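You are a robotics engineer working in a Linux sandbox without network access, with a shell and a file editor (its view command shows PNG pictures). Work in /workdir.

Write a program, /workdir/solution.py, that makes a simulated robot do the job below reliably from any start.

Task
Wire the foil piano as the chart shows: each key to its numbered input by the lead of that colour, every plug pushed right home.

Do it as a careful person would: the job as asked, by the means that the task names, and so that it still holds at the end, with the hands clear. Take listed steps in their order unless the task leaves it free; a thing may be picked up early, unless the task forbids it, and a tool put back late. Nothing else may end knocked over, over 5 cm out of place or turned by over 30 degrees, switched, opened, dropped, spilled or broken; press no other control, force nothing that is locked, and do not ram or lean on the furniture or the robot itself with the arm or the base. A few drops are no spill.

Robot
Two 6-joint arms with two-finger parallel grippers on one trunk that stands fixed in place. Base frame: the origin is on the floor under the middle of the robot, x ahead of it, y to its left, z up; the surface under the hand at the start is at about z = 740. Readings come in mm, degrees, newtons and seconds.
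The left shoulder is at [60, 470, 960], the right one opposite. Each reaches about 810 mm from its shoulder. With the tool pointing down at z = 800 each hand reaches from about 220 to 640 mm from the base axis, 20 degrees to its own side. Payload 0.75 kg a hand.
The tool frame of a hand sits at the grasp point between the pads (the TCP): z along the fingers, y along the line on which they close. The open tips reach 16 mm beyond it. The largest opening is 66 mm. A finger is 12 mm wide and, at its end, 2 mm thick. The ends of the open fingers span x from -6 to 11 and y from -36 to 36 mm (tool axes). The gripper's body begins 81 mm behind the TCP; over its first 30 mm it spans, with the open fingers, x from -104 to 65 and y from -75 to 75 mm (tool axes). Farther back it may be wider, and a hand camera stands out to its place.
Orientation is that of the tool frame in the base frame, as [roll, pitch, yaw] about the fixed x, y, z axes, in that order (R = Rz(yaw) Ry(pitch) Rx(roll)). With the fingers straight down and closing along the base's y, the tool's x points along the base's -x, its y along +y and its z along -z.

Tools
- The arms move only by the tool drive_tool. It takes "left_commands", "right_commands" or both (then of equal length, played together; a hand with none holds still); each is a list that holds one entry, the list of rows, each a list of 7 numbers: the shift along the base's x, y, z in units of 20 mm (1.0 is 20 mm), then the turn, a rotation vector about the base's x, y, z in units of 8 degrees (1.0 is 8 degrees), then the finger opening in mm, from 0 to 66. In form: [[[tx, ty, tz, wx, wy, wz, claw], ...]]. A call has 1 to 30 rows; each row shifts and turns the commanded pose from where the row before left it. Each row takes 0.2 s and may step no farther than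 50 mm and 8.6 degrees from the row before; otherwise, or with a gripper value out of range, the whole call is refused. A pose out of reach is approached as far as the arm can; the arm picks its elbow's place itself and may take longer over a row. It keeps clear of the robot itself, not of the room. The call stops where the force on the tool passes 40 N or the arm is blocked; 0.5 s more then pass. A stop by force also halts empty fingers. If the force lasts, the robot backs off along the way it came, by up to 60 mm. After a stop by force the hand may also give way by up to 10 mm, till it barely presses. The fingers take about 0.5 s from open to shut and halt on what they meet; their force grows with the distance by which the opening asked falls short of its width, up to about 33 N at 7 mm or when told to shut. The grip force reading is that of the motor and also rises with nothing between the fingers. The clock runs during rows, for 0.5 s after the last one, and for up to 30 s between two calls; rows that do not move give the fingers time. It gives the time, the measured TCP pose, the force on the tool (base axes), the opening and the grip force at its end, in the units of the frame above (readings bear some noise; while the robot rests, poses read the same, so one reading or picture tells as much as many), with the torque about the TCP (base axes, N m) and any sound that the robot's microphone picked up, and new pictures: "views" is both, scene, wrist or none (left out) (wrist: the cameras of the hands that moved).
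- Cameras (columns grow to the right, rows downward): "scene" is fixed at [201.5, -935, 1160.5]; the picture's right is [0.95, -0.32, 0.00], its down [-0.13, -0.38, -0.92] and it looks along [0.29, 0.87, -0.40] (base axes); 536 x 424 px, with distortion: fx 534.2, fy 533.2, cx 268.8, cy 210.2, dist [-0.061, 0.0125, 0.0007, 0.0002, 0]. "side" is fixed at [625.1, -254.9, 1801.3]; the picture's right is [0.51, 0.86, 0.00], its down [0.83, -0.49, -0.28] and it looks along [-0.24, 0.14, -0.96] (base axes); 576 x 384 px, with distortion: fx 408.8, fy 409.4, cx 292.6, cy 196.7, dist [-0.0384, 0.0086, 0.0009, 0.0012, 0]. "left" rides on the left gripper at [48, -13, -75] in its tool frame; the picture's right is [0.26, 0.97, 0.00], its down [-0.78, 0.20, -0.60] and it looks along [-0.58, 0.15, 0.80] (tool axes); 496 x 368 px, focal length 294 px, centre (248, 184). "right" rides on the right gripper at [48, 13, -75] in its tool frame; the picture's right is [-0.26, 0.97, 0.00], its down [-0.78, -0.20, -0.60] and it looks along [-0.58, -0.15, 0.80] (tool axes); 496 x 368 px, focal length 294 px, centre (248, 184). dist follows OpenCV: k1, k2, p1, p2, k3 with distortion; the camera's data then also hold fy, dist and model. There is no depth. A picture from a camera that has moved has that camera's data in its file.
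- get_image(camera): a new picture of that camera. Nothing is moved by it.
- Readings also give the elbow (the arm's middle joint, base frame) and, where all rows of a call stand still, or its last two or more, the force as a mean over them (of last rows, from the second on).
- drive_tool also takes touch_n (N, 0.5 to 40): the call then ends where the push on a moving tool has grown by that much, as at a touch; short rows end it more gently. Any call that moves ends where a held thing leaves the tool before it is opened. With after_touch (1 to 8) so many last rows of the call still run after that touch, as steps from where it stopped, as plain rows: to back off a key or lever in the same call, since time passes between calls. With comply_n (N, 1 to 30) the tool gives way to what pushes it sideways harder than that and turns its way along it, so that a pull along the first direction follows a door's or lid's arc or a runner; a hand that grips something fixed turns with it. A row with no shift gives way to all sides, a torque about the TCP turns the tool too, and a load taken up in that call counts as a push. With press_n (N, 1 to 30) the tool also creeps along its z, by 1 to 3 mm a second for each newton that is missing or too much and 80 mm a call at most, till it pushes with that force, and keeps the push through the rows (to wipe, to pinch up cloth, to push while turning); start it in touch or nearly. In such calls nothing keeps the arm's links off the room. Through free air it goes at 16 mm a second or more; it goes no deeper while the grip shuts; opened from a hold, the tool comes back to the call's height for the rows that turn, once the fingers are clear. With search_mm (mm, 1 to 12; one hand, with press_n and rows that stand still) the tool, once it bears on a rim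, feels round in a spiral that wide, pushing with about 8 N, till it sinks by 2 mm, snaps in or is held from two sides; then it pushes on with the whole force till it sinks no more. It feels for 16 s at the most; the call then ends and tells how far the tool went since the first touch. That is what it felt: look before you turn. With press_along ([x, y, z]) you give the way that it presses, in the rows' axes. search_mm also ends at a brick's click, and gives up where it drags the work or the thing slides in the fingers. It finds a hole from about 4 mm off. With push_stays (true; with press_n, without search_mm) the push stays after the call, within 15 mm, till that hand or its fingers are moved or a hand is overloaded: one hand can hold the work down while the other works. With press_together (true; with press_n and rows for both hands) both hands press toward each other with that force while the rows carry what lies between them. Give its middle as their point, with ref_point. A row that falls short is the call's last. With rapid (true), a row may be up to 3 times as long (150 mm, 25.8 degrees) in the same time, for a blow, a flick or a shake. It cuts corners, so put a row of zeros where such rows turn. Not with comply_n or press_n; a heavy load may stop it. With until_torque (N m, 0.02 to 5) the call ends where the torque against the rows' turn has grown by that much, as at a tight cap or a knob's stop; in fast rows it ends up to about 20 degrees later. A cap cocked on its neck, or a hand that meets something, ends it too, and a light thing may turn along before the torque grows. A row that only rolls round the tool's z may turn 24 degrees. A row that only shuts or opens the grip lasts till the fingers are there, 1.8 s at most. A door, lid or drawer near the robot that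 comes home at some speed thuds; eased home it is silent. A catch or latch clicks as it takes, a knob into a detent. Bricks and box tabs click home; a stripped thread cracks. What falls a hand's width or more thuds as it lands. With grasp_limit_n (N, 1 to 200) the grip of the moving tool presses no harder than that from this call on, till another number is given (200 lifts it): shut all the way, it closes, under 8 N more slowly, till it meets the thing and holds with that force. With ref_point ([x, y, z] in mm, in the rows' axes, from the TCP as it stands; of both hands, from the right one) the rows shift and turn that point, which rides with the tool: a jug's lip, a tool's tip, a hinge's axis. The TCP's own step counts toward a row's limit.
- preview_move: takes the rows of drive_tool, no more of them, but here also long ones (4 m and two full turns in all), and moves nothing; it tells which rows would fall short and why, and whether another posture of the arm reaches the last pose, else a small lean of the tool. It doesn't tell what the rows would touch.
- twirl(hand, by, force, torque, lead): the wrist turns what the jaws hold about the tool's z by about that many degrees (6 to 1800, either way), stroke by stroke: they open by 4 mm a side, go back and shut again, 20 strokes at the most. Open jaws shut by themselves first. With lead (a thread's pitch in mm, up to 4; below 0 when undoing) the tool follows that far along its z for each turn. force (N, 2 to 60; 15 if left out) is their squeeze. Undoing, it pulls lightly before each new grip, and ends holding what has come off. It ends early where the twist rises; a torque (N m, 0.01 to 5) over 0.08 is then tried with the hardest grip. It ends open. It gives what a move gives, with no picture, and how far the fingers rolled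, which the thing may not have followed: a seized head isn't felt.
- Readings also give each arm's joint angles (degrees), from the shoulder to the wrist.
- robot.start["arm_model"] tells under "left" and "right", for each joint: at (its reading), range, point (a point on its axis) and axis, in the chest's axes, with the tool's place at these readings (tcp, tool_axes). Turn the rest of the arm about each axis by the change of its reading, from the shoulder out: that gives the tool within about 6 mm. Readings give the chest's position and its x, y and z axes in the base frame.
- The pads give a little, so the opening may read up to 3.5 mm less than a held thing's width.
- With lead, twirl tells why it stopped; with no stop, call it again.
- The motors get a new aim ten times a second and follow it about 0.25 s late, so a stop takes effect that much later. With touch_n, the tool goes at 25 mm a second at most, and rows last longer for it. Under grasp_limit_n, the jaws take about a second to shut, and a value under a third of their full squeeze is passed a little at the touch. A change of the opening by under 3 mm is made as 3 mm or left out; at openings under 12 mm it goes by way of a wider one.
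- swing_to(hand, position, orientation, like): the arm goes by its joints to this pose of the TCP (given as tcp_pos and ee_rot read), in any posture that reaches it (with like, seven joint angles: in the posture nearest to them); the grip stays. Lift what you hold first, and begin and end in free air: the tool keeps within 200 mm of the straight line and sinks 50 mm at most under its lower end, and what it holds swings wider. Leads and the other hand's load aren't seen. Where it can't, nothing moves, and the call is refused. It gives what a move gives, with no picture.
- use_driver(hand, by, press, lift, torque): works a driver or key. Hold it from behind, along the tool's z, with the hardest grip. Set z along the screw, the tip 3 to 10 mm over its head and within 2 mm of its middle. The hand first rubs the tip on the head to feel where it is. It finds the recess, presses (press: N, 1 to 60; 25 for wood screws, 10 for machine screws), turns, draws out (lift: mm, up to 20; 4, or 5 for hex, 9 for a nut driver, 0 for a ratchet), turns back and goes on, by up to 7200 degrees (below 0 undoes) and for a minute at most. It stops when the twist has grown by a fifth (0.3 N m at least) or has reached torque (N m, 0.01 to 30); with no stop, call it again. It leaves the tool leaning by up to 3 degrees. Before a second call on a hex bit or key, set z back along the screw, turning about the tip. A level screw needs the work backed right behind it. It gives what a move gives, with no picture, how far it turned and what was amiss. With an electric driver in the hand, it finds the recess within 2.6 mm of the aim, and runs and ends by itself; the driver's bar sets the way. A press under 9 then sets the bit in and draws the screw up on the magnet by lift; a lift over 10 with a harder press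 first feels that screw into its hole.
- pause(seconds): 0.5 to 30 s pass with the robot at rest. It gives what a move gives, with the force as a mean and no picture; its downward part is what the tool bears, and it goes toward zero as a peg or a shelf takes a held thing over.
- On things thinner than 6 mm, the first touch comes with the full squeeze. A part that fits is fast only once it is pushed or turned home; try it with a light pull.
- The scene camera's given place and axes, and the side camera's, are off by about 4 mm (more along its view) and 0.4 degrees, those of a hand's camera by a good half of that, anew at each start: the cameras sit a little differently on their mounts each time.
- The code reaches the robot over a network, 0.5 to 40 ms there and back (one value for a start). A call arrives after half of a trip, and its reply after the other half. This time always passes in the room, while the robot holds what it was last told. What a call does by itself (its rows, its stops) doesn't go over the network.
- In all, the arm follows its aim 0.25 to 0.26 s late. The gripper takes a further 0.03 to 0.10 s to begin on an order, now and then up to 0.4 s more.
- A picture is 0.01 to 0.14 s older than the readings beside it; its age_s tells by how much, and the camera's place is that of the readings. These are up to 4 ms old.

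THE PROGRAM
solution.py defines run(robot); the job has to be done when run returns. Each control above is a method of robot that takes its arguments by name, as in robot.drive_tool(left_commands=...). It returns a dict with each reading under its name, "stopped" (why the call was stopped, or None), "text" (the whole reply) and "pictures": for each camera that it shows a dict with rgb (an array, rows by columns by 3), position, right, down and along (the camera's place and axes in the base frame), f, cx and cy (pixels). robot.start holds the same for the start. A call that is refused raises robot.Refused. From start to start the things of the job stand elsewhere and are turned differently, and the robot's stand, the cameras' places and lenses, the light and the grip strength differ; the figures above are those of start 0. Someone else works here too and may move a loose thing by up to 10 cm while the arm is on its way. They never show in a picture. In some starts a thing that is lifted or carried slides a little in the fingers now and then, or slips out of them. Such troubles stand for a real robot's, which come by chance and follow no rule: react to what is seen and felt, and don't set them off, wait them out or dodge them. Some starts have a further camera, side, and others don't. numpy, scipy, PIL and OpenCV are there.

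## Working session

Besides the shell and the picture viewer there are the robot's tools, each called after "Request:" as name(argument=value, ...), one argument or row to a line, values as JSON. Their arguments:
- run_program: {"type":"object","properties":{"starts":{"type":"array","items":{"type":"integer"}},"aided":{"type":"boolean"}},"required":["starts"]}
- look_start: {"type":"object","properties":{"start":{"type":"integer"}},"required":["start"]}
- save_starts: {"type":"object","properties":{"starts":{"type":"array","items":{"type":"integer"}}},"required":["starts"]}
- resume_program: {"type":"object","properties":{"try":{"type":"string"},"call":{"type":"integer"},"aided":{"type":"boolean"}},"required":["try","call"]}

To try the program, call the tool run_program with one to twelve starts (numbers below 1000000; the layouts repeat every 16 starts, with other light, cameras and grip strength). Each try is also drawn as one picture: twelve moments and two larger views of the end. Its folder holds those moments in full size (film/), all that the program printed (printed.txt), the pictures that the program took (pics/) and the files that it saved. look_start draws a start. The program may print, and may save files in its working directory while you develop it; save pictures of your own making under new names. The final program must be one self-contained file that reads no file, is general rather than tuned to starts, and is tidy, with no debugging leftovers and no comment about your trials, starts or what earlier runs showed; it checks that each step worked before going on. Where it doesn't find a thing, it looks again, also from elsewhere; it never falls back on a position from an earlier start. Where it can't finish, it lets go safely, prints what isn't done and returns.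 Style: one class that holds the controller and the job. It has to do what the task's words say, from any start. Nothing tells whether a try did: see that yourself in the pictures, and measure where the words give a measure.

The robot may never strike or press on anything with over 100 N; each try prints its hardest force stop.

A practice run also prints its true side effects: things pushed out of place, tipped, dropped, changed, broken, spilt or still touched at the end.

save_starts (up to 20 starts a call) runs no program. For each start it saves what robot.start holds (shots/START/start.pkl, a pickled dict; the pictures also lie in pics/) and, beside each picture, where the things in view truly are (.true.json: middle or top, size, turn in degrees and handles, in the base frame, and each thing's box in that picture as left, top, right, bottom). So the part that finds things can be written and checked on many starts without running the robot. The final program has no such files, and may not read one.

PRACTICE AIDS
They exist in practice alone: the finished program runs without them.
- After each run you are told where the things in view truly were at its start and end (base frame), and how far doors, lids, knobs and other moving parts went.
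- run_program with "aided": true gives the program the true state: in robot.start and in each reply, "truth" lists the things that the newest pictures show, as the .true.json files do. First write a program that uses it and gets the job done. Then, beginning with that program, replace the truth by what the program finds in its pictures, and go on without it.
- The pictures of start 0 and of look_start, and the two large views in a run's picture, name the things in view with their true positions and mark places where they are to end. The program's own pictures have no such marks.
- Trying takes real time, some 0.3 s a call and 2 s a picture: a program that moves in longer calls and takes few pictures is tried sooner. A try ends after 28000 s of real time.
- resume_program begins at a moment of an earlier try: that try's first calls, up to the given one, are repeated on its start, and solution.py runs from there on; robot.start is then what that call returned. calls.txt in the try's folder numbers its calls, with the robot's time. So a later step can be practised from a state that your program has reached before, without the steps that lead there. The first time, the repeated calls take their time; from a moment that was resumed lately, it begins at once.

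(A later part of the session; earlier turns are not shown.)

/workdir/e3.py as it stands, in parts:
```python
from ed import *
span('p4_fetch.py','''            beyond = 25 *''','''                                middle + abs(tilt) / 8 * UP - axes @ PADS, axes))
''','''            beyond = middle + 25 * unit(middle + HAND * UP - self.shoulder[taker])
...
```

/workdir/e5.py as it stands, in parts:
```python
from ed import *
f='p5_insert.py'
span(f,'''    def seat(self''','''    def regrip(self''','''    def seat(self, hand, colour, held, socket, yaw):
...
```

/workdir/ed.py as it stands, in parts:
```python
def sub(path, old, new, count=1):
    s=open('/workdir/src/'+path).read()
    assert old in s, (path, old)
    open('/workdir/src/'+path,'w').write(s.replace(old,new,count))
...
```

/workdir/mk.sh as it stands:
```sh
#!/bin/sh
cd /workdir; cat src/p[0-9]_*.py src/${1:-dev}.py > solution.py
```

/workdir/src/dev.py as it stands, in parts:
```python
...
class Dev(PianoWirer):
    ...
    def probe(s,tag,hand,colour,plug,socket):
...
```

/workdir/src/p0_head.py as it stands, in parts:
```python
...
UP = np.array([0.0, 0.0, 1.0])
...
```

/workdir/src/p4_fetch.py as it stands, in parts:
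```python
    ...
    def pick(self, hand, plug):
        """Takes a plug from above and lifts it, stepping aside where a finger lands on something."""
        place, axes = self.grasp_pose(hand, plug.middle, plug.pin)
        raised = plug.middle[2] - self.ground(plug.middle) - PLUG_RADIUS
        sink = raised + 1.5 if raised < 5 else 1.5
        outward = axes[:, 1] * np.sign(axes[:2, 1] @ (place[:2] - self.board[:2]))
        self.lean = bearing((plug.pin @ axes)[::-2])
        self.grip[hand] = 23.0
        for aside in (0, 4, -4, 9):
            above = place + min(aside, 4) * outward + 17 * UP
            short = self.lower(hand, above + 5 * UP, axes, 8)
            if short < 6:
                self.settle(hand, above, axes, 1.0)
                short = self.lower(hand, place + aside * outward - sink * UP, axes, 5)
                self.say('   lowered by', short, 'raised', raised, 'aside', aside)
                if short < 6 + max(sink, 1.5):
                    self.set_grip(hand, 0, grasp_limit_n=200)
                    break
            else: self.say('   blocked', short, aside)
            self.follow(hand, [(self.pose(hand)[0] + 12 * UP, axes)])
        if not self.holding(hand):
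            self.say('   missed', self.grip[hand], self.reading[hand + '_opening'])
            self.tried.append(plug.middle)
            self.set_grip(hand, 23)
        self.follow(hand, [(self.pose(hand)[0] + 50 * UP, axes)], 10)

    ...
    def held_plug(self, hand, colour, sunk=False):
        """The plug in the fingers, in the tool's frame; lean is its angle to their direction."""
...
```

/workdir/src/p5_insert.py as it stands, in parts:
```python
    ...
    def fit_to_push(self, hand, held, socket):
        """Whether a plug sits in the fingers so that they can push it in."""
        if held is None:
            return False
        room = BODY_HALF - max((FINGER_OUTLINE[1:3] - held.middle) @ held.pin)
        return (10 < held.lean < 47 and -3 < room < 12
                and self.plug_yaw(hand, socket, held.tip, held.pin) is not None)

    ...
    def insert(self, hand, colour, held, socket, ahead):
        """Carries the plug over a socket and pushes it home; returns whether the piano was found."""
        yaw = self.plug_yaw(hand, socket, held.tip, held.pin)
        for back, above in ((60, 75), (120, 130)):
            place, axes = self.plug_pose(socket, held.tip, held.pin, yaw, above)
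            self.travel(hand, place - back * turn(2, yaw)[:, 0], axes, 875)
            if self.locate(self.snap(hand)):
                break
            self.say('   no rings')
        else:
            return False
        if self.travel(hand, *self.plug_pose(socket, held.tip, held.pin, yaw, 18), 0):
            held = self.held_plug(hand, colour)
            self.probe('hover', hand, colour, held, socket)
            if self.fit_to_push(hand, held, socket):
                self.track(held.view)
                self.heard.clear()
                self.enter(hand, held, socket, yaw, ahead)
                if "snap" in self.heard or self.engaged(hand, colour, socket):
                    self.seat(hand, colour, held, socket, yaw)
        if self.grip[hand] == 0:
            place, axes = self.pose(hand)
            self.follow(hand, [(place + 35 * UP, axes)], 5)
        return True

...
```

```bash
cd /workdir && cat src/p3_plug.py src/dev.py; cat ed.py sm.py
```

```text
    # ---------------------------------------------------------------- the chart

    def chart_in(self, view, askew):
        """The lines of a chart turned by about askew as {colour: (key, input)}, or None."""
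        heights, lefts = np.arange(770.0, 1010, 1.5), np.arange(330.0, -330, -1.5)
        plane = np.stack(np.meshgrid(0.0, lefts, heights, indexing="ij"), -1)[0].transpose(1, 0, 2)
        pixels = self.project(view, self.to_room(plane @ turn(2, askew).T + [240, 0, 0]))
        chroma = self.chroma(view) * self.clear(view)
        chroma = self.sample(np.dstack([chroma.real, chroma.imag]), pixels) @ [1, 1j]
        tracks = np.full((len(heights), len(COLOURS)), np.nan)
        misses = abs(wrap([[[hue]] for hue, _ in COLOURS.values()] - np.angle(chroma, True)))
        for index, miss in enumerate(misses):
            mask = np.uint8((abs(chroma) > 0.27) & (miss < 28) & (miss == misses.min(0)))
            mask -= cv2.morphologyEx(mask, cv2.MORPH_OPEN, np.ones((1, 15)))
            _, labels, stats, _ = cv2.connectedComponentsWithStats(mask)
            mask &= (stats[:, cv2.CC_STAT_HEIGHT] > 15)[labels]
            for row, line in enumerate(mask):
                columns = np.flatnonzero(line)
                if len(columns) and np.ptp(columns) < 15:
                    tracks[row, index] = columns.mean()
        gaps = np.diff(np.sort(tracks, axis=1), axis=1)
        even = np.flatnonzero((gaps.min(1) > 20) & (gaps.min(1) > 0.55 * gaps.max(1)))
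        if len(even) < 6 or even[-2] - even[1] < 1.3 * gaps[even].mean():
            return None
        keys, inputs = (np.argsort(np.argsort(tracks[row])) for row in even[[1, -2]])
        return {colour: (int(k), 5 + int(i)) for colour, k, i in zip(COLOURS, keys, inputs)}

    def read_chart(self):
        """Looks at the chart from place after place until two pictures agree."""
        readings = []
        for distance, hand, y in itertools.product((480, 400, 560), ("left", "right"),
                                                   (0, 50, -50, 110, -110)):
            view = self.look(hand, self.to_room([250, y, 860]), distance,
                             yaw=self.board[2], tilt=12, lead=52)
            tries = (self.chart_in(view, askew) for askew in (0, 15, -15, 30, -30) if view)
            wiring = next(filter(None, tries), None)
            if wiring and wiring in readings:
                return wiring
            readings.append(wiring)
        return None

    # ---------------------------------------------------------------- the plugs

    def shot(self, view, eye, colour, clear, sunk=False):
        """What fitting a plug needs of a picture; the pin of a sunk plug is out of sight."""
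        layers = [self.tint(view, colour), cv2.GaussianBlur(view.gray, (0, 0), 0.5), clear]
        return SimpleNamespace(view=view, eye=eye, layers=np.dstack(layers),
                               counted=EDGES[:, 0] <= (BODY_HALF if sunk else PIN_TIP))

    def edges(self, shot, middle, pin):
        """Pixels, outward normals and weights of a plug's EDGES; middle and pin may be stacks."""
        ahead = ((shot.eye[0] - middle) * pin).sum(-1, keepdims=True)
        toward = shot.eye[0] - middle - ahead * pin
        frame = np.stack([pin, np.cross(pin, unit(toward)), unit(toward)], -2)
        along, radius, across, face, inner, _, weight = EDGES.T
        sight = (ahead - along) * face / norm(toward)[..., None]
        depth = np.where(face == 0, radius ** 2 / norm(toward)[..., None],
                         np.sqrt(radius ** 2 - across ** 2) * np.where(sight > 9 * inner, -1, 1))
        local = np.stack(np.broadcast_arrays(along, across, depth), -1)
        tangent = np.where(face[:, None] == 0, [1.0, 0, 0], np.cross([1.0, 0, 0], local))
        outward = np.stack([face, np.sign(across) * (face == 0), 0 * face], -1)
        pixels, onward, outward = (
            self.project(shot.view, middle[..., None, :] + (local + 0.1 * more) @ frame, shot.eye)
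            for more in (0, tangent, outward))
        normals = unit(onward - pixels)[..., ::-1] * [1, -1]
        normals *= np.sign(((outward - pixels) * normals).sum(-1, keepdims=True))
        shown = shot.counted * np.clip(np.where(inner, 4 * sight - 0.3, 1), 0, 1)
        return pixels, normals, weight * shown

    def contrast(self, shot, pixels, normals, steps):
        """How steeply the picture changes across each edge at these steps along its normal."""
        inside, outside = (
            self.sample(shot.layers, pixels[..., None, :] + (steps + side)[:, None]
                        * normals[..., None, :]) for side in (-0.9, 0.9))
        level = np.maximum(inside, outside).max(-2, keepdims=True) + 12
        tint, gray, _ = np.moveaxis((inside - outside) / level, -1, 0)
        return np.where(EDGES[:, 5:6], tint, abs(gray)), inside[..., len(steps) // 2, 2] > 0.9

    def fit_plug(self, shot, shape, start, spread, reaches):
        """Fits a plug to the edges in a shot; returns the unknowns and the fit's quality.

        shape turns the unknowns, expected within spread of start, into middle and pin direction.
        The quality is the share of edges found, less if the pin's end shows the cone's colour.
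        """
        x = np.array(start, float)
        for reach in reaches:
            pixels, normals, weights = self.edges(shot, *shape(x))
            steps = np.arange(-reach, reach + 0.1, 0.2)
            fall, shown = self.contrast(shot, pixels, normals, steps)
            best = (fall * np.exp(-(steps / reach) ** 2 / 2)).argmax(1)
            found = pixels + steps[best, None] * normals
            trust = np.clip(fall[np.arange(len(best)), best] / 0.12 - 0.4, 0, 1) * shown

            def offsets(x):
                return ((self.edges(shot, *shape(x))[0] - found) * normals).sum(1)

            def misfit(x):
                off = offsets(x) / (0.2 + reach / 5)
                return np.r_[np.sqrt(weights) * trust * off / np.sqrt(1 + (off / 2) ** 2),
                             (x - start) / spread]

            x = least_squares(misfit, x, x_scale=spread, max_nfev=8).x
        outline = weights * EDGES[:, 5]
        hit = (abs(offsets(x)) < 1.1) & (trust > 0.4)
        quality = outline @ hit / max(outline @ shown, 0.6 * outline.sum())
        middle, pin = shape(x)
        axis = middle + np.linspace([-23, -8, 19], [-18, 8, 26], 6)[..., None] * pin
        cone, body, metal = self.sample(
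            shot.layers[..., 0], self.project(shot.view, axis, shot.eye)).mean(0)
        return x, quality * np.clip(0.8 + 0.8 * (cone - metal) / (body + 1), 0, 1)

    def ground(self, point):
        """Height of the table or the piano under a point."""
        x, y, _ = self.to_board(point)
        if abs(y) < 127 and (-45 < x < 2 or 45 < x < 134):
            return SOCKETS[0 if x < 0 else 5, 2]
        return BOARD_Z if max(abs(x), abs(y)) < BOARD_HALF else TABLE_Z

    def table_shot(self, view, colour):
        """A shot for fit_plug with the plugs that are already in their sockets blanked out."""
        clear = self.clear(view)
        for socket, owner in self.filled.items():
            if owner == colour:
                foot = self.to_room(SOCKETS[socket])
                ends = np.int32(self.project(view, np.array([foot, foot + 38 * UP])))
                width = min(200, int(18 * view.focal / norm(foot + 20 * UP - view.eye[0])))
                cv2.line(clear, tuple(ends[0]), tuple(ends[1]), 0, width)
        return self.shot(view, view.eye, colour, clear)

    @staticmethod
    def lying_shape(x):
        return x[:3], turn(2, x[3]) @ turn(1, x[4])[:, 0]

    def refine(self, shot, middle, yaw):
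        """The lying plug that fits a shot best near this guess, either way round."""
        spread = np.array([6, 6, 4, 15, 8])
        x, quality = max((self.fit_plug(shot, self.lying_shape, np.r_[middle, way, 0], spread, reaches)
                          for way in (yaw, yaw + 180) for reaches in ((6, 3.5, 2), (3, 2, 2))),
                         key=lambda fit: fit[1])
        middle, pin = self.lying_shape(x)
        return SimpleNamespace(middle=middle, pin=pin, quality=quality)

    def foot(self, view, socket):
        """A filled socket's middle as the ring in front of its plug tells it, or None if hidden."""
        middle, key = self.to_room(SOCKETS[socket]), socket < 5
        ways = turn(2, bearing(view.eye[0] - middle) + np.arange(-90, 91, 7.5))[..., 0]
        shifts = np.arange(-2.4, 2.5, 0.15)
        places = middle + list(itertools.product(shifts, shifts, [0]))
        layers = np.float32(np.dstack([view.gray, abs(self.chroma(view))]))
        inside, outside = (self.sample(layers, self.project(view, places[:, None] + radius * ways))
                           for radius in ((7.1, 8.3) if key else (7.6, 8.8)))
        step = (inside - outside)[..., 0] / (inside + outside + 10)[..., 0] * (-2.5 if key else 1)
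        score = (step * np.clip(3 - inside[..., 1] / 0.15, 0, 1)).mean(1)
        return places[score.argmax()] if score.max() > 0.27 else None

    def gap(self, view, socket, foot=None):
        """How far the plug stands out of a filled socket, or None if the picture doesn't tell.

        Without the foot that the same picture shows, the measure is a rough one.
        """
        shot = self.shot(view, view.eye, self.filled[socket], self.clear(view), sunk=True)
        foot, doubt = (self.to_room(SOCKETS[socket]), 0.5) if foot is None else (foot, 0.15)

        def shape(x):
            pin = turn(0, x[3]) @ turn(1, x[4]) @ -UP
            return foot + x[:3] - BODY_HALF * pin, pin

        spread = np.array([doubt, doubt, 4, 2, 2])
        x, quality = max((self.fit_plug(shot, shape, [0, 0, gap, 0, 0], spread, (4, 2.5, 1.5))
                          for gap in (0, 4, 8)), key=lambda fit: fit[1])
        return x[2] if quality > 0.7 else None

    def emptied(self, view, socket):
        """Whether a filled socket is seen to be empty after all, which is then noted."""
        for pixel, _ in self.rings(view, self.to_room(SOCKETS[socket]), 3, 0.4)[:1]:
            if self.sample(self.likeness(view, self.filled[socket]), pixel[None])[0] < 0.3:
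                self.say('   EMPTY', socket)
                self.forget(socket)
        return socket not in self.filled

    def forget(self, socket):
        del self.filled[socket]
        self.home.discard(socket)

    def plugs_in(self, view, colour):
        """The loose plugs of a colour in a picture, clearest first."""
        shot, cell = self.table_shot(view, colour), 1.25
        level = TABLE_Z + PLUG_RADIUS + 4
        middle = self.on_level(view, view.centre * [1, 0.65], level)
        half = min(260.0, 0.9 * (view.eye[0][2] - level) + 40)
        limit = {"yellow": 0.62, "green": 0.62}.get(colour, 0.5)
        mask = np.clip((self.likeness(view, colour) - limit) / 0.2 + 0.5, 0, 1) * shot.layers[..., 2]
        image, points = self.from_above(view, mask, middle, half, cell)
        if cv2.blur(image, (7, 7)).max() < 0.5:
            return []
        steps = np.arange(-24, 25) * cell
        grid = np.stack(np.meshgrid(steps, steps, indexing="ij"), -1)
        yaws, scores = range(0, 360, 15), []
        for yaw in yaws:
            along, across = np.moveaxis(grid @ turn(2, yaw)[:2, :2], -1, 0)
            across = abs(across)
            zones = ((1.0, (abs(along) < 13) & (across < 5.5)),
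                     (0.2, (abs(along + 21) < 6) & (across < 2.5)),
                     (-0.7, (abs(along + 4) < 20) & (abs(across - 11) < 2.5)),
                     (-0.5, (abs(along - 22) < 4) & (across < 7)))
            kernel = sum(weight * zone / zone.sum() for weight, zone in zones)
            scores.append(cv2.filter2D(image, -1, kernel))
        score, plugs = np.max(scores, axis=0), []
        peaks = np.argwhere((score > 0.5) & (score == cv2.dilate(score, np.ones((15, 15)))))
        for i, j in sorted(peaks, key=lambda at: -score[tuple(at)])[:4]:
            pixel = self.project(view, points[i, j])
            for z in (SOCKETS[5, 2], SOCKETS[0, 2], BOARD_Z, TABLE_Z):
                guess = self.on_level(view, pixel, z + PLUG_RADIUS)
                if self.ground(guess) >= z:
                    break
            x, y, _ = self.to_board(guess)
            if x > 200 or abs(y) > 600:
                continue
            plug = self.refine(shot, guess, yaws[np.argmax([layer[i, j] for layer in scores])])
            body = np.array([plug.middle + along * plug.pin + across * np.cross(plug.pin, UP)
                             for along in range(-10, 11, 2) for across in (-3, 0, 3)])
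            filled, shown = (self.sample(layer, self.project(view, body)).sum()
                             for layer in (mask, shot.layers[..., 2]))
            plug.quality *= min(1, filled / (0.9 * shown + 0.1))
            if plug.quality > 0.6 and all(norm(plug.middle - p.middle) > 10 for p in plugs):
                plugs.append(plug)
        return sorted(plugs, key=lambda plug: -plug.quality)


import pickle, time, traceback
np.set_printoptions(precision=1, suppress=True, linewidth=200)
CAP=2400
class Stop(Exception): pass
class Dev(PianoWirer):
    def __init__(s, robot):
        super().__init__(robot); s.log=[]; s.truth=robot.start.get('truth'); s.calls=0; s.lines=[]; s.piano=None; s.raw=[]
        class W:
            Refused=robot.Refused
            def __getattr__(w,k): return getattr(robot,k)
            def get_image(w,**kw):
                r=robot.get_image(**kw); s.calls+=1; s.truth=r.get('truth')
                for t in s.truth or []:
                    if 'piano' in t['name']: s.piano=t
                return r
            def drive_tool(w,**kw):
                if s.reading['clock']>CAP: raise Stop()
                r=robot.drive_tool(**kw); s.calls+=1
                h_='left' if 'left_commands' in kw else 'right'
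                s.raw.append((s.calls,h_,kw,{k[len(h_)+1:]:v for k,v in r.items() if k.startswith(h_+'_')},r['stopped'],getattr(s,'tag',None)))
                h=[l for l in r['text'].split('\n') if 'heard' in l or 'went since' in l]
                if (r['stopped'] and 'touch_n' not in kw) or h: s.say('   drive',str(r['stopped'])[:110],h)
                return r
        s.robot=W()
    def say(s,*a):
        s.lines.append('%d/%d t%d '%(s.calls,len(s.log)-1,s.reading['clock'])+' '.join('%.1f'%x if isinstance(x,float) else str(x) for x in a))
    def snap(s,hand):
        v=super().snap(hand); v.truth=s.truth; v.n=len(s.log); v.call=s.calls; v.filled=dict(s.filled); v.grip=s.grip[hand]; v.board=None if s.board is None else np.array(s.board); s.log.append(v); return v
    def mark(s): s.say('mark', s.board, s.error)
    def true_plug(s,colour,near):
        if not (s.truth and s.piano): return None
        c=np.r_[s.piano['centre'][:2],0]; B=turn(2,s.piano['yaw']+90)
        T=[((np.array(t['centre'])-c)@B,t) for t in s.truth if t['name']==colour+' plug']
        return min(T,key=lambda a:norm(a[0]-near)) if T else None
    def seated(s,colour,socket,gap):
        t=s.true_plug(colour,SOCKETS[socket])
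        s.say('SEATED',colour,SOCKET_NAMES[socket],*((t[0]-SOCKETS[socket],'tilt',t[1]['tilt'],'piano',s.piano['centre'][:2],s.piano['yaw']+90) if t else ()),'mine',s.board,'gap',gap)
    def state(s,tag,hand,held,socket,want):
        place,axes=s.pose(hand); Y=turn(2,bearing(-want[:,0]))
        s.say('     ',tag,'tip',(place+axes@held.tip-s.to_room(SOCKETS[socket]))@Y,'rot',Rotation.from_matrix(axes@want.T).as_rotvec(True)@Y,'F',np.array(s.reading[hand+'_wrist_force'])@Y,'op',s.reading[hand+'_opening'])
    def probe(s,tag,hand,colour,plug,socket):
        if plug is None: return s.say(tag,hand,'NONE',s.reading[hand+'_opening'])
        place,axes=s.pose(hand)
        if hasattr(plug,'lean'):
            m,p=place+axes@plug.middle,axes@plug.pin; txt='lean %.1f mid %s op %.1f'%(plug.lean,plug.middle,s.reading[hand+'_opening'])
            if tag=='hover': txt+=' yaw %.0f'%wrap(bearing(-axes[:,0])-s.board[2])
        else: m,p=plug.middle,plug.pin; txt='at %s yaw %.0f slope %.0f'%(s.to_board(m),wrap(bearing(p)-s.board[2]),np.degrees(np.arcsin(p[2])))
        me=s.to_board(m+2*p); t=s.true_plug(colour,me)
        if t:
            txt+=' | err %s tilt %.0f true %s'%(me-t[0],np.degrees(np.arccos(-p[2])),t[1]['tilt'])
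            if tag in('at','stuck'): txt='true-sock %s'%(t[0]-SOCKETS[socket])+txt[txt.index(' |'):]
        if tag=='picked' and s.piano: txt+=' piano %s %s'%(s.piano['centre'][:2],s.piano['yaw']+90)
        s.say(tag,hand[0],'q %.2f'%plug.quality,txt)
    def peek(s,hand,colour,held,socket):
        if s.robot.start.get('truth'): s.snap(hand); s.probe('at',hand,colour,held,socket)
    def save(s):
        st={k:getattr(s,k) for k in ('error','board','mount','shoulder','filled','white','former_boards','labels')}
        L=[dict(vars(v)) for v in s.log]
        for v in L: v['rgb']=v['gray']=None
        pickle.dump((st,L),open('log.pkl','wb')); pickle.dump(s.raw,open('raw.pkl','wb')); open('trace.txt','w').write('\n'.join(s.lines)+'\n')
def run(robot):
    s=globals().get('Exp',Dev)(robot); t0=time.process_time()
    try: s.run()
    except Stop: pass
    except Exception: s.say(traceback.format_exc()); print('EXC')
    finally:
        print('filled',len(s.filled),'heard',s.heard,'calls',s.calls,'pics',len(s.log),'cpu %.0f'%(time.process_time()-t0),'clock',s.reading['clock']); s.save()
def sub(path, old, new, count=1):
    s=open('/workdir/src/'+path).read()
    assert old in s, (path, old)
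    open('/workdir/src/'+path,'w').write(s.replace(old,new,count))
def span(path, first, last, new):
    s=open('/workdir/src/'+path).read()
    a=s.index(first); b=s.index(last,a) if last else len(s)
    open('/workdir/src/'+path,'w').write(s[:a]+new+s[b:])
import sys,re,glob
# one line per socket; details only where the attempt wasn't clean
run=sys.argv[1]; starts=sys.argv[2:] or sorted((d.split('start')[1] for d in glob.glob('runs/%s_start*'%run)),key=int)
for s in starts:
    L=open('runs/%s_start%s/trace.txt'%(run,s)).read().split('\n'); blocks=[]
    for l in L:
        if ' --- ' in l: blocks.append([l])
        elif blocks: blocks[-1].append(l)
    out=[]
    for b in blocks:
        t=[int(l.split()[1][1:]) for l in b if re.match(r'\d+/-?\d+ t\d',l)]
        c=lambda k:sum(k in l for l in b)
        name=b[0].split('--- ')[1]; name=name[0]+name[-1]
        fl=''.join(k*c(w) for k,w in (('m',' missed'),('L','lay down'),('s',' searched'),('R','regripped'),('?','piano moved?'),('n','no rings'),('D','drawn out'),('N','NONE'),('X','Traceback'),('P','heard: pop'),('U','pull6'),('O',' lost')))
        fl+='w'*max(0,c('swivelled')-c('picked'))+'h'*max(0,c(' hover')-1)
        n=len([l for l in b if re.search(r' push\d',l)])
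        out.append('%s%s:%d/%d%s'%(name,'' if c('SEATED') else '!!',t[-1]-t[0],n,fl))
    print(s,' '.join(out))
```

```bash
cd /workdir && cp -r src /tmp/src_bak5 && cat > e6.py <<'EOF'
from ed import *
sub('p5_insert.py','''        for back, above in ((60, 75), (120, 130)):
''','''        for back, above in ((60, 75), (120, 130), (20, 50)):
''')
sub('p5_insert.py','''            held = self.held_plug(hand, colour)
            self.probe('hover', hand, colour, held, socket)
            if self.fit_to_push(hand, held, socket):
''','''            lean, held = held.lean, self.held_plug(hand, colour)
            self.probe('hover', hand, colour, held, socket)
            if held and (abs(held.lean - lean) < 8 or self.fit_to_push(hand, held, socket)):
''')
sub('p4_fetch.py','''outward + 17 * UP''','''outward + 21 * UP''')
EOF
python e6.py && ./mk.sh && python -c "import solution" && sed -n 1,40p runs/020_start217/trace.txt | head -5; grep -n "no rings" runs/020_start*/trace.txt | head -20
```

```text
59/24 t109 chart {'red': (0, 6), 'yellow': (1, 5), 'green': (2, 7), 'blue': (3, 9), 'purple': (4, 8)}
76/32 t149 mark [453.9  -5.7   3.1] {'left': array([ 1.5,  0.3, -0.8, -0.1, -3.2,  1.5,  3.3,  1.1, -3.6,  0.1,  0.1, -0. ]), 'right': array([-0. ,  0. ,  0.4, -3.8,  1.4, -1.8, -1.5, -2.7,  1.5,  0. , -0.1,  0. ])}
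76/32 t149 --- purple G
81/34 t159 examined r q 1.00 at [-142.6 -241.2  746.9] yaw 169 slope 9 | err [ 2.8 -1.7  1.2] tilt 99 true 90
88/34 t171    lowered by 1.7 raised 0.9 aside 0
runs/020_start217/trace.txt:240:658/117 t1292    no rings
runs/020_start217/trace.txt:241:660/118 t1295    no rings
```

Request:
run_program(
  starts=[1000,1001,1002,1003,1004,1005,1006,1007,1008,1009,1010,1011],
  aided=true,
)

```text
start 1000: the program ran to its end; ended at 1556 s after 766 calls; force stops 0; side effects: none; picture: runs/022_start1000/film.png
truly, at the start (base frame, mm): red patch lead middle [476.0, 169.0, 743.0]; red plug middle [373.0, 208.0, 746.0], turned 79.0 degrees; red plug middle [366.0, 169.0, 746.0], turned 79.0 degrees; yellow patch lead middle [408.0, 97.0, 743.0]; yellow plug middle [300.0, 117.0, 746.0], turned 90.0 degrees; yellow plug middle [300.0, 77.0, 746.0], turned 90.0 degrees; green patch lead middle [449.0, 329.0, 743.0]; green plug middle [347.0, 289.0, 746.0], turned 122.0 degrees; green plug middle [368.0, 255.0, 746.0], turned 122.0 degrees; blue patch lead middle [533.0, -334.0, 743.0]; blue plug middle [437.0, -387.0, 746.0], turned 129.0 degrees; blue plug middle [462.0, -418.0, 746.0], turned 129.0 degrees; purple patch lead middle [435.0, -305.0, 743.0]; purple plug middle [325.0, -306.0, 746.0], turned 101.0 degrees; purple plug middle [333.0, -345.0, 746.0], turned 101.0 degrees; foil piano middle [444.0, -116.0, 766.0], turned -83.0 degrees
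truly, at the end (base frame, mm): red patch lead middle [497.0, -42.0, 828.0]; red plug middle [421.0, -18.0, 792.0], turned 81.0 degrees; red plug middle [517.0, -57.0, 804.0], turned 158.0 degrees; yellow patch lead middle [471.0, -25.0, 806.0]; yellow plug middle [511.0, -7.0, 804.0], turned -113.0 degrees; yellow plug middle [427.0, -68.0, 792.0], turned 108.0 degrees; green patch lead middle [473.0, -68.0, 823.0]; green plug middle [433.0, -118.0, 792.0], turned 92.0 degrees; green plug middle [523.0, -107.0, 804.0], turned 146.0 degrees; blue patch lead middle [488.0, -197.0, 818.0]; blue plug middle [439.0, -167.0, 792.0], turned 100.0 degrees; blue plug middle [536.0, -206.0, 804.0], turned -132.0 degrees; purple patch lead middle [494.0, -166.0, 803.0]; purple plug middle [530.0, -156.0, 804.0], turned 2.0 degrees; purple plug middle [445.0, -217.0, 792.0], turned 75.0 degrees; small servo middle [316.0, -715.0, 756.0], turned -90.0 degrees
All ten plugs are home.
filled 10 heard {'snap'} calls 766 pics 127 cpu 83 clock 1556.1

start 1001: the program ran to its end; ended at 1346 s after 683 calls; force stops 0; side effects: none; picture: runs/022_start1001/film.png
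truly, at the start (base frame, mm): red patch lead middle [594.0, 245.0, 743.0]; red plug middle [512.0, 318.0, 746.0], turned 59.0 degrees; red plug middle [491.0, 284.0, 746.0], turned 59.0 degrees; yellow patch lead middle [484.0, 228.0, 743.0]; yellow plug middle [373.0, 245.0, 746.0], turned 101.0 degrees; yellow plug middle [381.0, 206.0, 746.0], turned 101.0 degrees; green patch lead middle [518.0, 440.0, 743.0]; green plug middle [412.0, 411.0, 746.0], turned 116.0 degrees; green plug middle [429.0, 375.0, 746.0], turned 116.0 degrees; blue patch lead middle [525.0, -240.0, 743.0]; blue plug middle [424.0, -283.0, 746.0], turned 123.0 degrees; blue plug middle [445.0, -316.0, 746.0], turned 123.0 degrees; purple patch lead middle [436.0, -237.0, 743.0]; purple plug middle [330.0, -207.0, 746.0], turned 84.0 degrees; purple plug middle [326.0, -247.0, 746.0], turned 84.0 degrees; foil piano middle [452.0, 4.0, 766.0], turned -85.0 degrees
truly, at the end (base frame, mm): red patch lead middle [479.0, 50.0, 809.0]; red plug middle [527.0, 61.0, 804.0], turned -45.0 degrees; red plug middle [433.0, 103.0, 792.0], turned 84.0 degrees; yellow patch lead middle [495.0, 57.0, 810.0]; yellow plug middle [437.0, 53.0, 792.0], turned 107.0 degrees; yellow plug middle [523.0, 111.0, 804.0], turned 171.0 degrees; green patch lead middle [483.0, 37.0, 836.0]; green plug middle [441.0, 4.0, 792.0], turned 82.0 degrees; green plug middle [531.0, 11.0, 804.0], turned 78.0 degrees; blue patch lead middle [469.0, -69.0, 818.0]; blue plug middle [445.0, -46.0, 792.0], turned -104.0 degrees; blue plug middle [539.0, -89.0, 804.0], turned -103.0 degrees; purple patch lead middle [522.0, -110.0, 808.0]; purple plug middle [535.0, -39.0, 803.0], turned 51.0 degrees; purple plug middle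 [449.0, -96.0, 792.0], turned 106.0 degrees; small servo middle [366.0, -615.0, 756.0], turned -90.0 degrees
All ten plugs are home.
filled 10 heard {'snap'} calls 683 pics 126 cpu 80 clock 1345.8

start 1002: the program ran to its end; ended at 1761 s after 868 calls; force stops 0; side effects: none; picture: runs/022_start1002/film.png
truly, at the start (base frame, mm): red patch lead middle [511.0, 229.0, 743.0]; red plug middle [403.0, 213.0, 746.0], turned 109.0 degrees; red plug middle [415.0, 175.0, 746.0], turned 109.0 degrees; yellow patch lead middle [380.0, 87.0, 743.0]; yellow plug middle [278.0, 128.0, 746.0], turned 79.0 degrees; yellow plug middle [270.0, 89.0, 746.0], turned 79.0 degrees; green patch lead middle [416.0, 376.0, 743.0]; green plug middle [309.0, 351.0, 746.0], turned 114.0 degrees; green plug middle [325.0, 314.0, 746.0], turned 114.0 degrees; blue patch lead middle [558.0, -417.0, 743.0]; blue plug middle [452.0, -443.0, 746.0], turned 114.0 degrees; blue plug middle [468.0, -480.0, 746.0], turned 114.0 degrees; purple patch lead middle [470.0, -350.0, 743.0]; purple plug middle [367.0, -312.0, 746.0], turned 80.0 degrees; purple plug middle [360.0, -352.0, 746.0], turned 80.0 degrees; foil piano middle [457.0, -115.0, 766.0], turned -80.0 degrees
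truly, at the end (base frame, mm): red patch lead middle [483.0, -64.0, 813.0]; red plug middle [429.0, -18.0, 792.0], turned 89.0 degrees; red plug middle [527.0, -52.0, 804.0], turned 137.0 degrees; yellow patch lead middle [529.0, -46.0, 823.0]; yellow plug middle [518.0, -2.0, 804.0], turned 89.0 degrees; yellow plug middle [437.0, -67.0, 792.0], turned 151.0 degrees; green patch lead middle [481.0, -71.0, 833.0]; green plug middle [446.0, -117.0, 792.0], turned 109.0 degrees; green plug middle [536.0, -101.0, 804.0], turned 128.0 degrees; blue patch lead middle [505.0, -194.0, 818.0]; blue plug middle [455.0, -166.0, 792.0], turned 100.0 degrees; blue plug middle [553.0, -199.0, 804.0], turned -140.0 degrees; purple patch lead middle [504.0, -162.0, 804.0]; purple plug middle [544.0, -150.0, 804.0], turned 37.0 degrees; purple plug middle [463.0, -215.0, 792.0], turned 82.0 degrees; small servo middle [316.0, -715.0, 756.0], turned -90.0 degrees
All ten plugs are home.
filled 10 heard {'snap'} calls 868 pics 138 cpu 98 clock 1760.5

start 1003: the program ran to its end; ended at 1377 s after 695 calls; force stops 0; side effects: none; picture: runs/022_start1003/film.png
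truly, at the start (base frame, mm): red patch lead middle [497.0, 197.0, 743.0]; red plug middle [413.0, 267.0, 746.0], turned 61.0 degrees; red plug middle [393.0, 232.0, 746.0], turned 60.0 degrees; yellow patch lead middle [446.0, 124.0, 743.0]; yellow plug middle [343.0, 163.0, 746.0], turned 79.0 degrees; yellow plug middle [336.0, 124.0, 746.0], turned 79.0 degrees; green patch lead middle [392.0, 259.0, 743.0]; green plug middle [313.0, 335.0, 746.0], turned 57.0 degrees; green plug middle [291.0, 301.0, 746.0], turned 57.0 degrees; blue patch lead middle [385.0, -415.0, 743.0]; blue plug middle [277.0, -392.0, 746.0], turned 88.0 degrees; blue plug middle [276.0, -432.0, 746.0], turned 88.0 degrees; purple patch lead middle [397.0, -231.0, 743.0]; purple plug middle [292.0, -262.0, 746.0], turned 117.0 degrees; purple plug middle [310.0, -297.0, 746.0], turned 117.0 degrees; foil piano middle [396.0, -80.0, 767.0], turned -93.0 degrees
truly, at the end (base frame, mm): red patch lead middle [434.0, -24.0, 810.0]; red plug middle [390.0, 20.0, 792.0], turned 82.0 degrees; red plug middle [478.0, -34.0, 804.0], turned 80.0 degrees; yellow patch lead middle [441.0, -1.0, 808.0]; yellow plug middle [387.0, -30.0, 792.0], turned 96.0 degrees; yellow plug middle [480.0, 16.0, 804.0], turned 123.0 degrees; green patch lead middle [423.0, -46.0, 835.0]; green plug middle [476.0, -84.0, 804.0], turned -25.0 degrees; green plug middle [385.0, -80.0, 792.0], turned 19.0 degrees; blue patch lead middle [424.0, -149.0, 819.0]; blue plug middle [471.0, -184.0, 804.0], turned 46.0 degrees; blue plug middle [383.0, -130.0, 792.0], turned 79.0 degrees; purple patch lead middle [428.0, -160.0, 808.0]; purple plug middle [473.0, -134.0, 804.0], turned 6.0 degrees; purple plug middle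 [380.0, -180.0, 792.0], turned 77.0 degrees; small servo middle [266.0, -665.0, 756.0], turned -90.0 degrees
All ten plugs are home.
filled 10 heard {'snap'} calls 695 pics 120 cpu 82 clock 1377.3

start 1004: the program ran to its end; ended at 1496 s after 771 calls; force stops 0; side effects: none; picture: runs/022_start1004/film.png
truly, at the start (base frame, mm): red patch lead middle [558.0, 281.0, 743.0]; red plug middle [444.0, 282.0, 746.0], turned 103.0 degrees; red plug middle [459.0, 244.0, 746.0], turned 95.0 degrees; yellow patch lead middle [412.0, 115.0, 743.0]; yellow plug middle [331.0, 189.0, 746.0], turned 58.0 degrees; yellow plug middle [310.0, 155.0, 746.0], turned 58.0 degrees; green patch lead middle [540.0, 331.0, 744.0]; green plug middle [442.0, 377.0, 746.0], turned 70.0 degrees; green plug middle [429.0, 338.0, 746.0], turned 78.0 degrees; blue patch lead middle [571.0, -322.0, 744.0]; blue plug middle [463.0, -321.0, 746.0], turned 103.0 degrees; blue plug middle [466.0, -363.0, 746.0], turned 100.0 degrees; purple patch lead middle [467.0, -307.0, 743.0]; purple plug middle [359.0, -287.0, 746.0], turned 90.0 degrees; purple plug middle [360.0, -327.0, 746.0], turned 90.0 degrees; foil piano middle [464.0, -52.0, 767.0], turned -94.0 degrees
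truly, at the end (base frame, mm): red patch lead middle [486.0, -5.0, 815.0]; red plug middle [461.0, 49.0, 792.0], turned 89.0 degrees; red plug middle [548.0, -8.0, 804.0], turned -32.0 degrees; yellow patch lead middle [484.0, 26.0, 817.0]; yellow plug middle [457.0, -1.0, 792.0], turned 92.0 degrees; yellow plug middle [552.0, 42.0, 804.0], turned 108.0 degrees; green patch lead middle [501.0, -42.0, 824.0]; green plug middle [544.0, -58.0, 804.0], turned 5.0 degrees; green plug middle [454.0, -51.0, 792.0], turned 49.0 degrees; blue patch lead middle [529.0, -113.0, 815.0]; blue plug middle [450.0, -100.0, 792.0], turned 68.0 degrees; blue plug middle [537.0, -157.0, 804.0], turned -24.0 degrees; purple patch lead middle [492.0, -106.0, 811.0]; purple plug middle [540.0, -107.0, 804.0], turned 63.0 degrees; purple plug middle [446.0, -150.0, 792.0], turned 66.0 degrees; small servo middle [316.0, -665.0, 756.0], turned -90.0 degrees
All ten plugs are home.
filled 10 heard {'snap'} calls 771 pics 132 cpu 88 clock 1496.2

start 1005: the program ran to its end; ended at 1538 s after 767 calls; force stops 0; side effects: none; picture: runs/022_start1005/film.png
truly, at the start (base frame, mm): red patch lead middle [590.0, 177.0, 743.0]; red plug middle [502.0, 242.0, 746.0], turned 64.0 degrees; red plug middle [484.0, 206.0, 746.0], turned 64.0 degrees; yellow patch lead middle [475.0, 195.0, 744.0]; yellow plug middle [364.0, 201.0, 746.0], turned 105.0 degrees; yellow plug middle [375.0, 162.0, 746.0], turned 105.0 degrees; green patch lead middle [514.0, 383.0, 743.0]; green plug middle [407.0, 358.0, 746.0], turned 114.0 degrees; green plug middle [423.0, 322.0, 746.0], turned 114.0 degrees; blue patch lead middle [452.0, -402.0, 743.0]; blue plug middle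 [359.0, -343.0, 746.0], turned 68.0 degrees; blue plug middle [344.0, -380.0, 746.0], turned 68.0 degrees; purple patch lead middle [580.0, -332.0, 743.0]; purple plug middle [482.0, -284.0, 746.0], turned 74.0 degrees; purple plug middle [471.0, -322.0, 746.0], turned 74.0 degrees; foil piano middle [482.0, -79.0, 766.0], turned -91.0 degrees
truly, at the end (base frame, mm): red patch lead middle [542.0, -29.0, 822.0]; red plug middle [472.0, 21.0, 792.0], turned 82.0 degrees; red plug middle [562.0, -30.0, 804.0], turned 148.0 degrees; yellow patch lead middle [497.0, 0.0, 815.0]; yellow plug middle [471.0, -29.0, 792.0], turned 48.0 degrees; yellow plug middle [563.0, 20.0, 804.0], turned 162.0 degrees; green patch lead middle [509.0, -52.0, 814.0]; green plug middle [471.0, -79.0, 792.0], turned 48.0 degrees; green plug middle [562.0, -80.0, 804.0], turned 92.0 degrees; blue patch lead middle [523.0, -156.0, 805.0]; blue plug middle [561.0, -180.0, 804.0], turned -98.0 degrees; blue plug middle [470.0, -129.0, 792.0], turned 73.0 degrees; purple patch lead middle [552.0, -195.0, 818.0]; purple plug middle [561.0, -130.0, 804.0], turned 57.0 degrees; purple plug middle [470.0, -179.0, 792.0], turned 74.0 degrees; small servo middle [366.0, -665.0, 756.0], turned -90.0 degrees
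All ten plugs are home.
filled 10 heard {'snap'} calls 767 pics 131 cpu 92 clock 1538.3

start 1006: the program ran to its end; ended at 1402 s after 710 calls; force stops 0; side effects: none; picture: runs/022_start1006/film.png
truly, at the start (base frame, mm): red patch lead middle [532.0, 252.0, 743.0]; red plug middle [427.0, 284.0, 746.0], turned 83.0 degrees; red plug middle [422.0, 244.0, 746.0], turned 83.0 degrees; yellow patch lead middle [399.0, 209.0, 743.0]; yellow plug middle [294.0, 244.0, 746.0], turned 85.0 degrees; yellow plug middle [290.0, 204.0, 746.0], turned 85.0 degrees; green patch lead middle [399.0, 335.0, 743.0]; green plug middle [313.0, 401.0, 746.0], turned 60.0 degrees; green plug middle [293.0, 366.0, 746.0], turned 60.0 degrees; blue patch lead middle [574.0, -352.0, 743.0]; blue plug middle [469.0, -319.0, 746.0], turned 83.0 degrees; blue plug middle [464.0, -359.0, 746.0], turned 83.0 degrees; purple patch lead middle [410.0, -199.0, 743.0]; purple plug middle [301.0, -184.0, 746.0], turned 93.0 degrees; purple plug middle [303.0, -224.0, 746.0], turned 93.0 degrees; foil piano middle [408.0, -18.0, 766.0], turned -89.0 degrees
truly, at the end (base frame, mm): red patch lead middle [447.0, 40.0, 807.0]; red plug middle [396.0, 82.0, 792.0], turned 91.0 degrees; red plug middle [488.0, 34.0, 804.0], turned 99.0 degrees; yellow patch lead middle [472.0, 23.0, 818.0]; yellow plug middle [397.0, 32.0, 792.0], turned 101.0 degrees; yellow plug middle [487.0, 83.0, 804.0], turned 152.0 degrees; green patch lead middle [431.0, -27.0, 814.0]; green plug middle [489.0, -17.0, 804.0], turned -30.0 degrees; green plug middle [398.0, -18.0, 792.0], turned -46.0 degrees; blue patch lead middle [438.0, -92.0, 809.0]; blue plug middle [490.0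, -117.0, 804.0], turned 65.0 degrees; blue plug middle [398.0, -68.0, 792.0], turned 100.0 degrees; purple patch lead middle [458.0, -64.0, 810.0]; purple plug middle [489.0, -67.0, 804.0], turned 45.0 degrees; purple plug middle [399.0, -118.0, 792.0], turned 95.0 degrees; small servo middle [316.0, -615.0, 756.0], turned -90.0 degrees
All ten plugs are home.
filled 10 heard {'snap'} calls 710 pics 136 cpu 84 clock 1401.9

start 1007: the program ran to its end; ended at 1406 s after 717 calls; force stops 0; side effects: none; picture: runs/022_start1007/film.png
truly, at the start (base frame, mm): red patch lead middle [508.0, 291.0, 743.0]; red plug middle [404.0, 328.0, 746.0], turned 81.0 degrees; red plug middle [398.0, 289.0, 746.0], turned 81.0 degrees; yellow patch lead middle [414.0, 249.0, 743.0]; yellow plug middle [301.0, 255.0, 746.0], turned 112.0 degrees; yellow plug middle [316.0, 218.0, 746.0], turned 112.0 degrees; green patch lead middle [439.0, 474.0, 743.0]; green plug middle [335.0, 438.0, 746.0], turned 119.0 degrees; green plug middle [354.0, 404.0, 746.0], turned 119.0 degrees; blue patch lead middle [488.0, -254.0, 743.0]; blue plug middle [383.0, -288.0, 746.0], turned 118.0 degrees; blue plug middle [402.0, -323.0, 746.0], turned 118.0 degrees; purple patch lead middle [541.0, -190.0, 744.0]; purple plug middle [430.0, -169.0, 746.0], turned 90.0 degrees; purple plug middle [435.0, -211.0, 746.0], turned 89.0 degrees; foil piano middle [435.0, 3.0, 766.0], turned -86.0 degrees
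truly, at the end (base frame, mm): red patch lead middle [472.0, 54.0, 815.0]; red plug middle [417.0, 102.0, 792.0], turned 108.0 degrees; red plug middle [511.0, 59.0, 804.0], turned 133.0 degrees; yellow patch lead middle [465.0, 99.0, 813.0]; yellow plug middle [421.0, 52.0, 792.0], turned 109.0 degrees; yellow plug middle [507.0, 109.0, 804.0], turned -118.0 degrees; green patch lead middle [463.0, 19.0, 829.0]; green plug middle [425.0, 2.0, 792.0], turned 91.0 degrees; green plug middle [515.0, 9.0, 804.0], turned -121.0 degrees; blue patch lead middle [476.0, -79.0, 821.0]; blue plug middle [428.0, -47.0, 792.0], turned 110.0 degrees; blue plug middle [523.0, -90.0, 804.0], turned -142.0 degrees; purple patch lead middle [485.0, -44.0, 803.0]; purple plug middle [519.0, -41.0, 804.0], turned 38.0 degrees; purple plug middle [432.0, -97.0, 792.0], turned 85.0 degrees; small servo middle [316.0, -615.0, 756.0], turned -90.0 degrees
All ten plugs are home.
filled 10 heard {'snap'} calls 717 pics 128 cpu 83 clock 1406.3

start 1008: the program ran to its end; ended at 2012 s after 963 calls; force stops 0; side effects: none; picture: runs/022_start1008/film.png
truly, at the start (base frame, mm): red patch lead middle [581.0, 135.0, 743.0]; red plug middle [478.0, 173.0, 746.0], turned 80.0 degrees; red plug middle [471.0, 134.0, 746.0], turned 80.0 degrees; yellow patch lead middle [452.0, 32.0, 743.0]; yellow plug middle [359.0, 89.0, 746.0], turned 69.0 degrees; yellow plug middle [344.0, 52.0, 746.0], turned 69.0 degrees; green patch lead middle [443.0, 263.0, 743.0]; green plug middle [338.0, 231.0, 746.0], turned 117.0 degrees; green plug middle [356.0, 196.0, 746.0], turned 117.0 degrees; blue patch lead middle [544.0, -499.0, 743.0]; blue plug middle [451.0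, -439.0, 746.0], turned 67.0 degrees; blue plug middle [436.0, -475.0, 746.0], turned 67.0 degrees; purple patch lead middle [485.0, -388.0, 743.0]; purple plug middle [375.0, -386.0, 746.0], turned 99.0 degrees; purple plug middle [382.0, -425.0, 746.0], turned 99.0 degrees; foil piano middle [509.0, -148.0, 767.0], turned -84.0 degrees
truly, at the end (base frame, mm): red patch lead middle [524.0, -88.0, 806.0]; red plug middle [493.0, -47.0, 792.0], turned 147.0 degrees; red plug middle [588.0, -90.0, 804.0], turned 149.0 degrees; yellow patch lead middle [553.0, -52.0, 805.0]; yellow plug middle [584.0, -40.0, 804.0], turned -44.0 degrees; yellow plug middle [497.0, -97.0, 791.0], turned 110.0 degrees; green patch lead middle [537.0, -105.0, 813.0]; green plug middle [501.0, -146.0, 792.0], turned 121.0 degrees; green plug middle [591.0, -140.0, 804.0], turned -79.0 degrees; blue patch lead middle [549.0, -213.0, 816.0]; blue plug middle [598.0, -240.0, 804.0], turned 19.0 degrees; blue plug middle [504.0, -196.0, 792.0], turned 92.0 degrees; purple patch lead middle [545.0, -215.0, 809.0]; purple plug middle [595.0, -190.0, 804.0], turned 72.0 degrees; purple plug middle [508.0, -246.0, 792.0], turned 103.0 degrees; small servo middle [366.0, -765.0, 756.0], turned -90.0 degrees
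All ten plugs are home.
filled 10 heard {'snap'} calls 963 pics 165 cpu 110 clock 2011.8

start 1009: the program ran to its end; ended at 1377 s after 705 calls; force stops 0; side effects: none; picture: runs/022_start1009/film.png
truly, at the start (base frame, mm): red patch lead middle [569.0, 294.0, 744.0]; red plug middle [462.0, 306.0, 749.0], turned 95.0 degrees; red plug middle [461.0, 262.0, 746.0], turned 100.0 degrees; yellow patch lead middle [407.0, 287.0, 743.0]; yellow plug middle [301.0, 256.0, 746.0], turned 117.0 degrees; yellow plug middle [319.0, 220.0, 746.0], turned 117.0 degrees; green patch lead middle [555.0, 400.0, 743.0]; green plug middle [454.0, 415.0, 746.0], turned 89.0 degrees; green plug middle [440.0, 379.0, 746.0], turned 98.0 degrees; blue patch lead middle [555.0, -301.0, 743.0]; blue plug middle [449.0, -270.0, 746.0], turned 84.0 degrees; blue plug middle [445.0, -310.0, 746.0], turned 84.0 degrees; purple patch lead middle [527.0, -229.0, 743.0]; purple plug middle [426.0, -185.0, 746.0], turned 77.0 degrees; purple plug middle [417.0, -224.0, 746.0], turned 77.0 degrees; foil piano middle [403.0, -1.0, 766.0], turned -94.0 degrees
truly, at the end (base frame, mm): red patch lead middle [452.0, 43.0, 808.0]; red plug middle [400.0, 99.0, 792.0], turned 90.0 degrees; red plug middle [487.0, 43.0, 804.0], turned 105.0 degrees; yellow patch lead middle [449.0, 89.0, 807.0]; yellow plug middle [396.0, 49.0, 792.0], turned 107.0 degrees; yellow plug middle [490.0, 93.0, 804.0], turned 88.0 degrees; green patch lead middle [425.0, -26.0, 820.0]; green plug middle [483.0, -7.0, 804.0], turned -85.0 degrees; green plug middle [393.0, -1.0, 792.0], turned 72.0 degrees; blue patch lead middle [439.0, -53.0, 814.0]; blue plug middle [476.0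, -107.0, 804.0], turned 47.0 degrees; blue plug middle [389.0, -51.0, 792.0], turned 78.0 degrees; purple patch lead middle [469.0, -121.0, 816.0]; purple plug middle [480.0, -57.0, 804.0], turned 47.0 degrees; purple plug middle [385.0, -100.0, 792.0], turned 75.0 degrees; small servo middle [316.0, -615.0, 756.0], turned -90.0 degrees
All ten plugs are home.
filled 10 heard {'snap'} calls 705 pics 124 cpu 77 clock 1377.3

start 1010: the program ran to its end; ended at 1500 s after 722 calls; force stops 0; side effects: none; picture: runs/022_start1010/film.png
truly, at the start (base frame, mm): red patch lead middle [457.0, 213.0, 743.0]; red plug middle [350.0, 194.0, 746.0], turned 113.0 degrees; red plug middle [362.0, 155.0, 746.0], turned 112.0 degrees; yellow patch lead middle [514.0, 9.0, 743.0]; yellow plug middle [406.0, 32.0, 746.0], turned 89.0 degrees; yellow plug middle [405.0, -8.0, 746.0], turned 89.0 degrees; green patch lead middle [534.0, 279.0, 744.0]; green plug middle [423.0, 287.0, 746.0], turned 97.0 degrees; green plug middle [430.0, 240.0, 747.0], turned 101.0 degrees; blue patch lead middle [444.0, -517.0, 744.0]; blue plug middle [346.0, -466.0, 746.0], turned 74.0 degrees; blue plug middle [334.0, -505.0, 746.0], turned 72.0 degrees; purple patch lead middle [388.0, -447.0, 743.0]; purple plug middle [301.0, -372.0, 746.0], turned 59.0 degrees; purple plug middle [289.0, -412.0, 746.0], turned 56.0 degrees; foil piano middle [438.0, -179.0, 766.0], turned -87.0 degrees
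truly, at the end (base frame, mm): red patch lead middle [522.0, -106.0, 820.0]; red plug middle [515.0, -126.0, 804.0], turned 3.0 degrees; red plug middle [422.0, -80.0, 792.0], turned 98.0 degrees; yellow patch lead middle [483.0, -122.0, 818.0]; yellow plug middle [513.0, -76.0, 804.0], turned -94.0 degrees; yellow plug middle [425.0, -130.0, 792.0], turned 77.0 degrees; green patch lead middle [493.0, -128.0, 837.0]; green plug middle [427.0, -180.0, 792.0], turned 99.0 degrees; green plug middle [518.0, -176.0, 804.0], turned 136.0 degrees; blue patch lead middle [457.0, -270.0, 816.0]; blue plug middle [522.0, -276.0, 804.0], turned -128.0 degrees; blue plug middle [429.0, -230.0, 792.0], turned 81.0 degrees; purple patch lead middle [484.0, -225.0, 806.0]; purple plug middle [520.0, -226.0, 804.0], turned 83.0 degrees; purple plug middle [431.0, -280.0, 792.0], turned 59.0 degrees; small servo middle [316.0, -765.0, 756.0], turned -90.0 degrees
All ten plugs are home.
filled 10 heard {'snap'} calls 722 pics 125 cpu 87 clock 1500.5

start 1011: the program ran to its end; ended at 1438 s after 710 calls; force stops 0; side effects: none; picture: runs/022_start1011/film.png
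truly, at the start (base frame, mm): red patch lead middle [434.0, 254.0, 743.0]; red plug middle [326.0, 276.0, 746.0], turned 89.0 degrees; red plug middle [325.0, 236.0, 746.0], turned 89.0 degrees; yellow patch lead middle [431.0, 129.0, 743.0]; yellow plug middle [341.0, 191.0, 746.0], turned 65.0 degrees; yellow plug middle [324.0, 155.0, 746.0], turned 64.0 degrees; green patch lead middle [525.0, 373.0, 743.0]; green plug middle [415.0, 360.0, 746.0], turned 107.0 degrees; green plug middle [427.0, 322.0, 746.0], turned 107.0 degrees; blue patch lead middle [430.0, -311.0, 743.0]; blue plug middle [323.0, -332.0, 746.0], turned 115.0 degrees; blue plug middle [336.0, -370.0, 746.0], turned 111.0 degrees; purple patch lead middle [450.0, -233.0, 743.0]; purple plug middle [331.0, -243.0, 746.0], turned 104.0 degrees; purple plug middle [360.0, -272.0, 746.0], turned 99.0 degrees; foil piano middle [423.0, -64.0, 767.0], turned -85.0 degrees
truly, at the end (base frame, mm): red patch lead middle [498.0, 14.0, 826.0]; red plug middle [398.0, 39.0, 792.0], turned 99.0 degrees; red plug middle [493.0, -4.0, 804.0], turned 76.0 degrees; yellow patch lead middle [420.0, 21.0, 817.0]; yellow plug middle [402.0, -11.0, 792.0], turned 75.0 degrees; yellow plug middle [489.0, 46.0, 804.0], turned 118.0 degrees; green patch lead middle [435.0, -27.0, 840.0]; green plug middle [406.0, -61.0, 792.0], turned 51.0 degrees; green plug middle [497.0, -54.0, 804.0], turned -178.0 degrees; blue patch lead middle [457.0, -157.0, 835.0]; blue plug middle [504.0, -154.0, 804.0], turned 111.0 degrees; blue plug middle [410.0, -111.0, 792.0], turned 109.0 degrees; purple patch lead middle [445.0, -145.0, 823.0]; purple plug middle [414.0, -161.0, 792.0], turned 98.0 degrees; purple plug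 middle [500.0, -104.0, 804.0], turned 90.0 degrees; small servo middle [316.0, -665.0, 756.0], turned -90.0 degrees
All ten plugs are home.
filled 10 heard {'snap'} calls 710 pics 133 cpu 89 clock 1437.9
```

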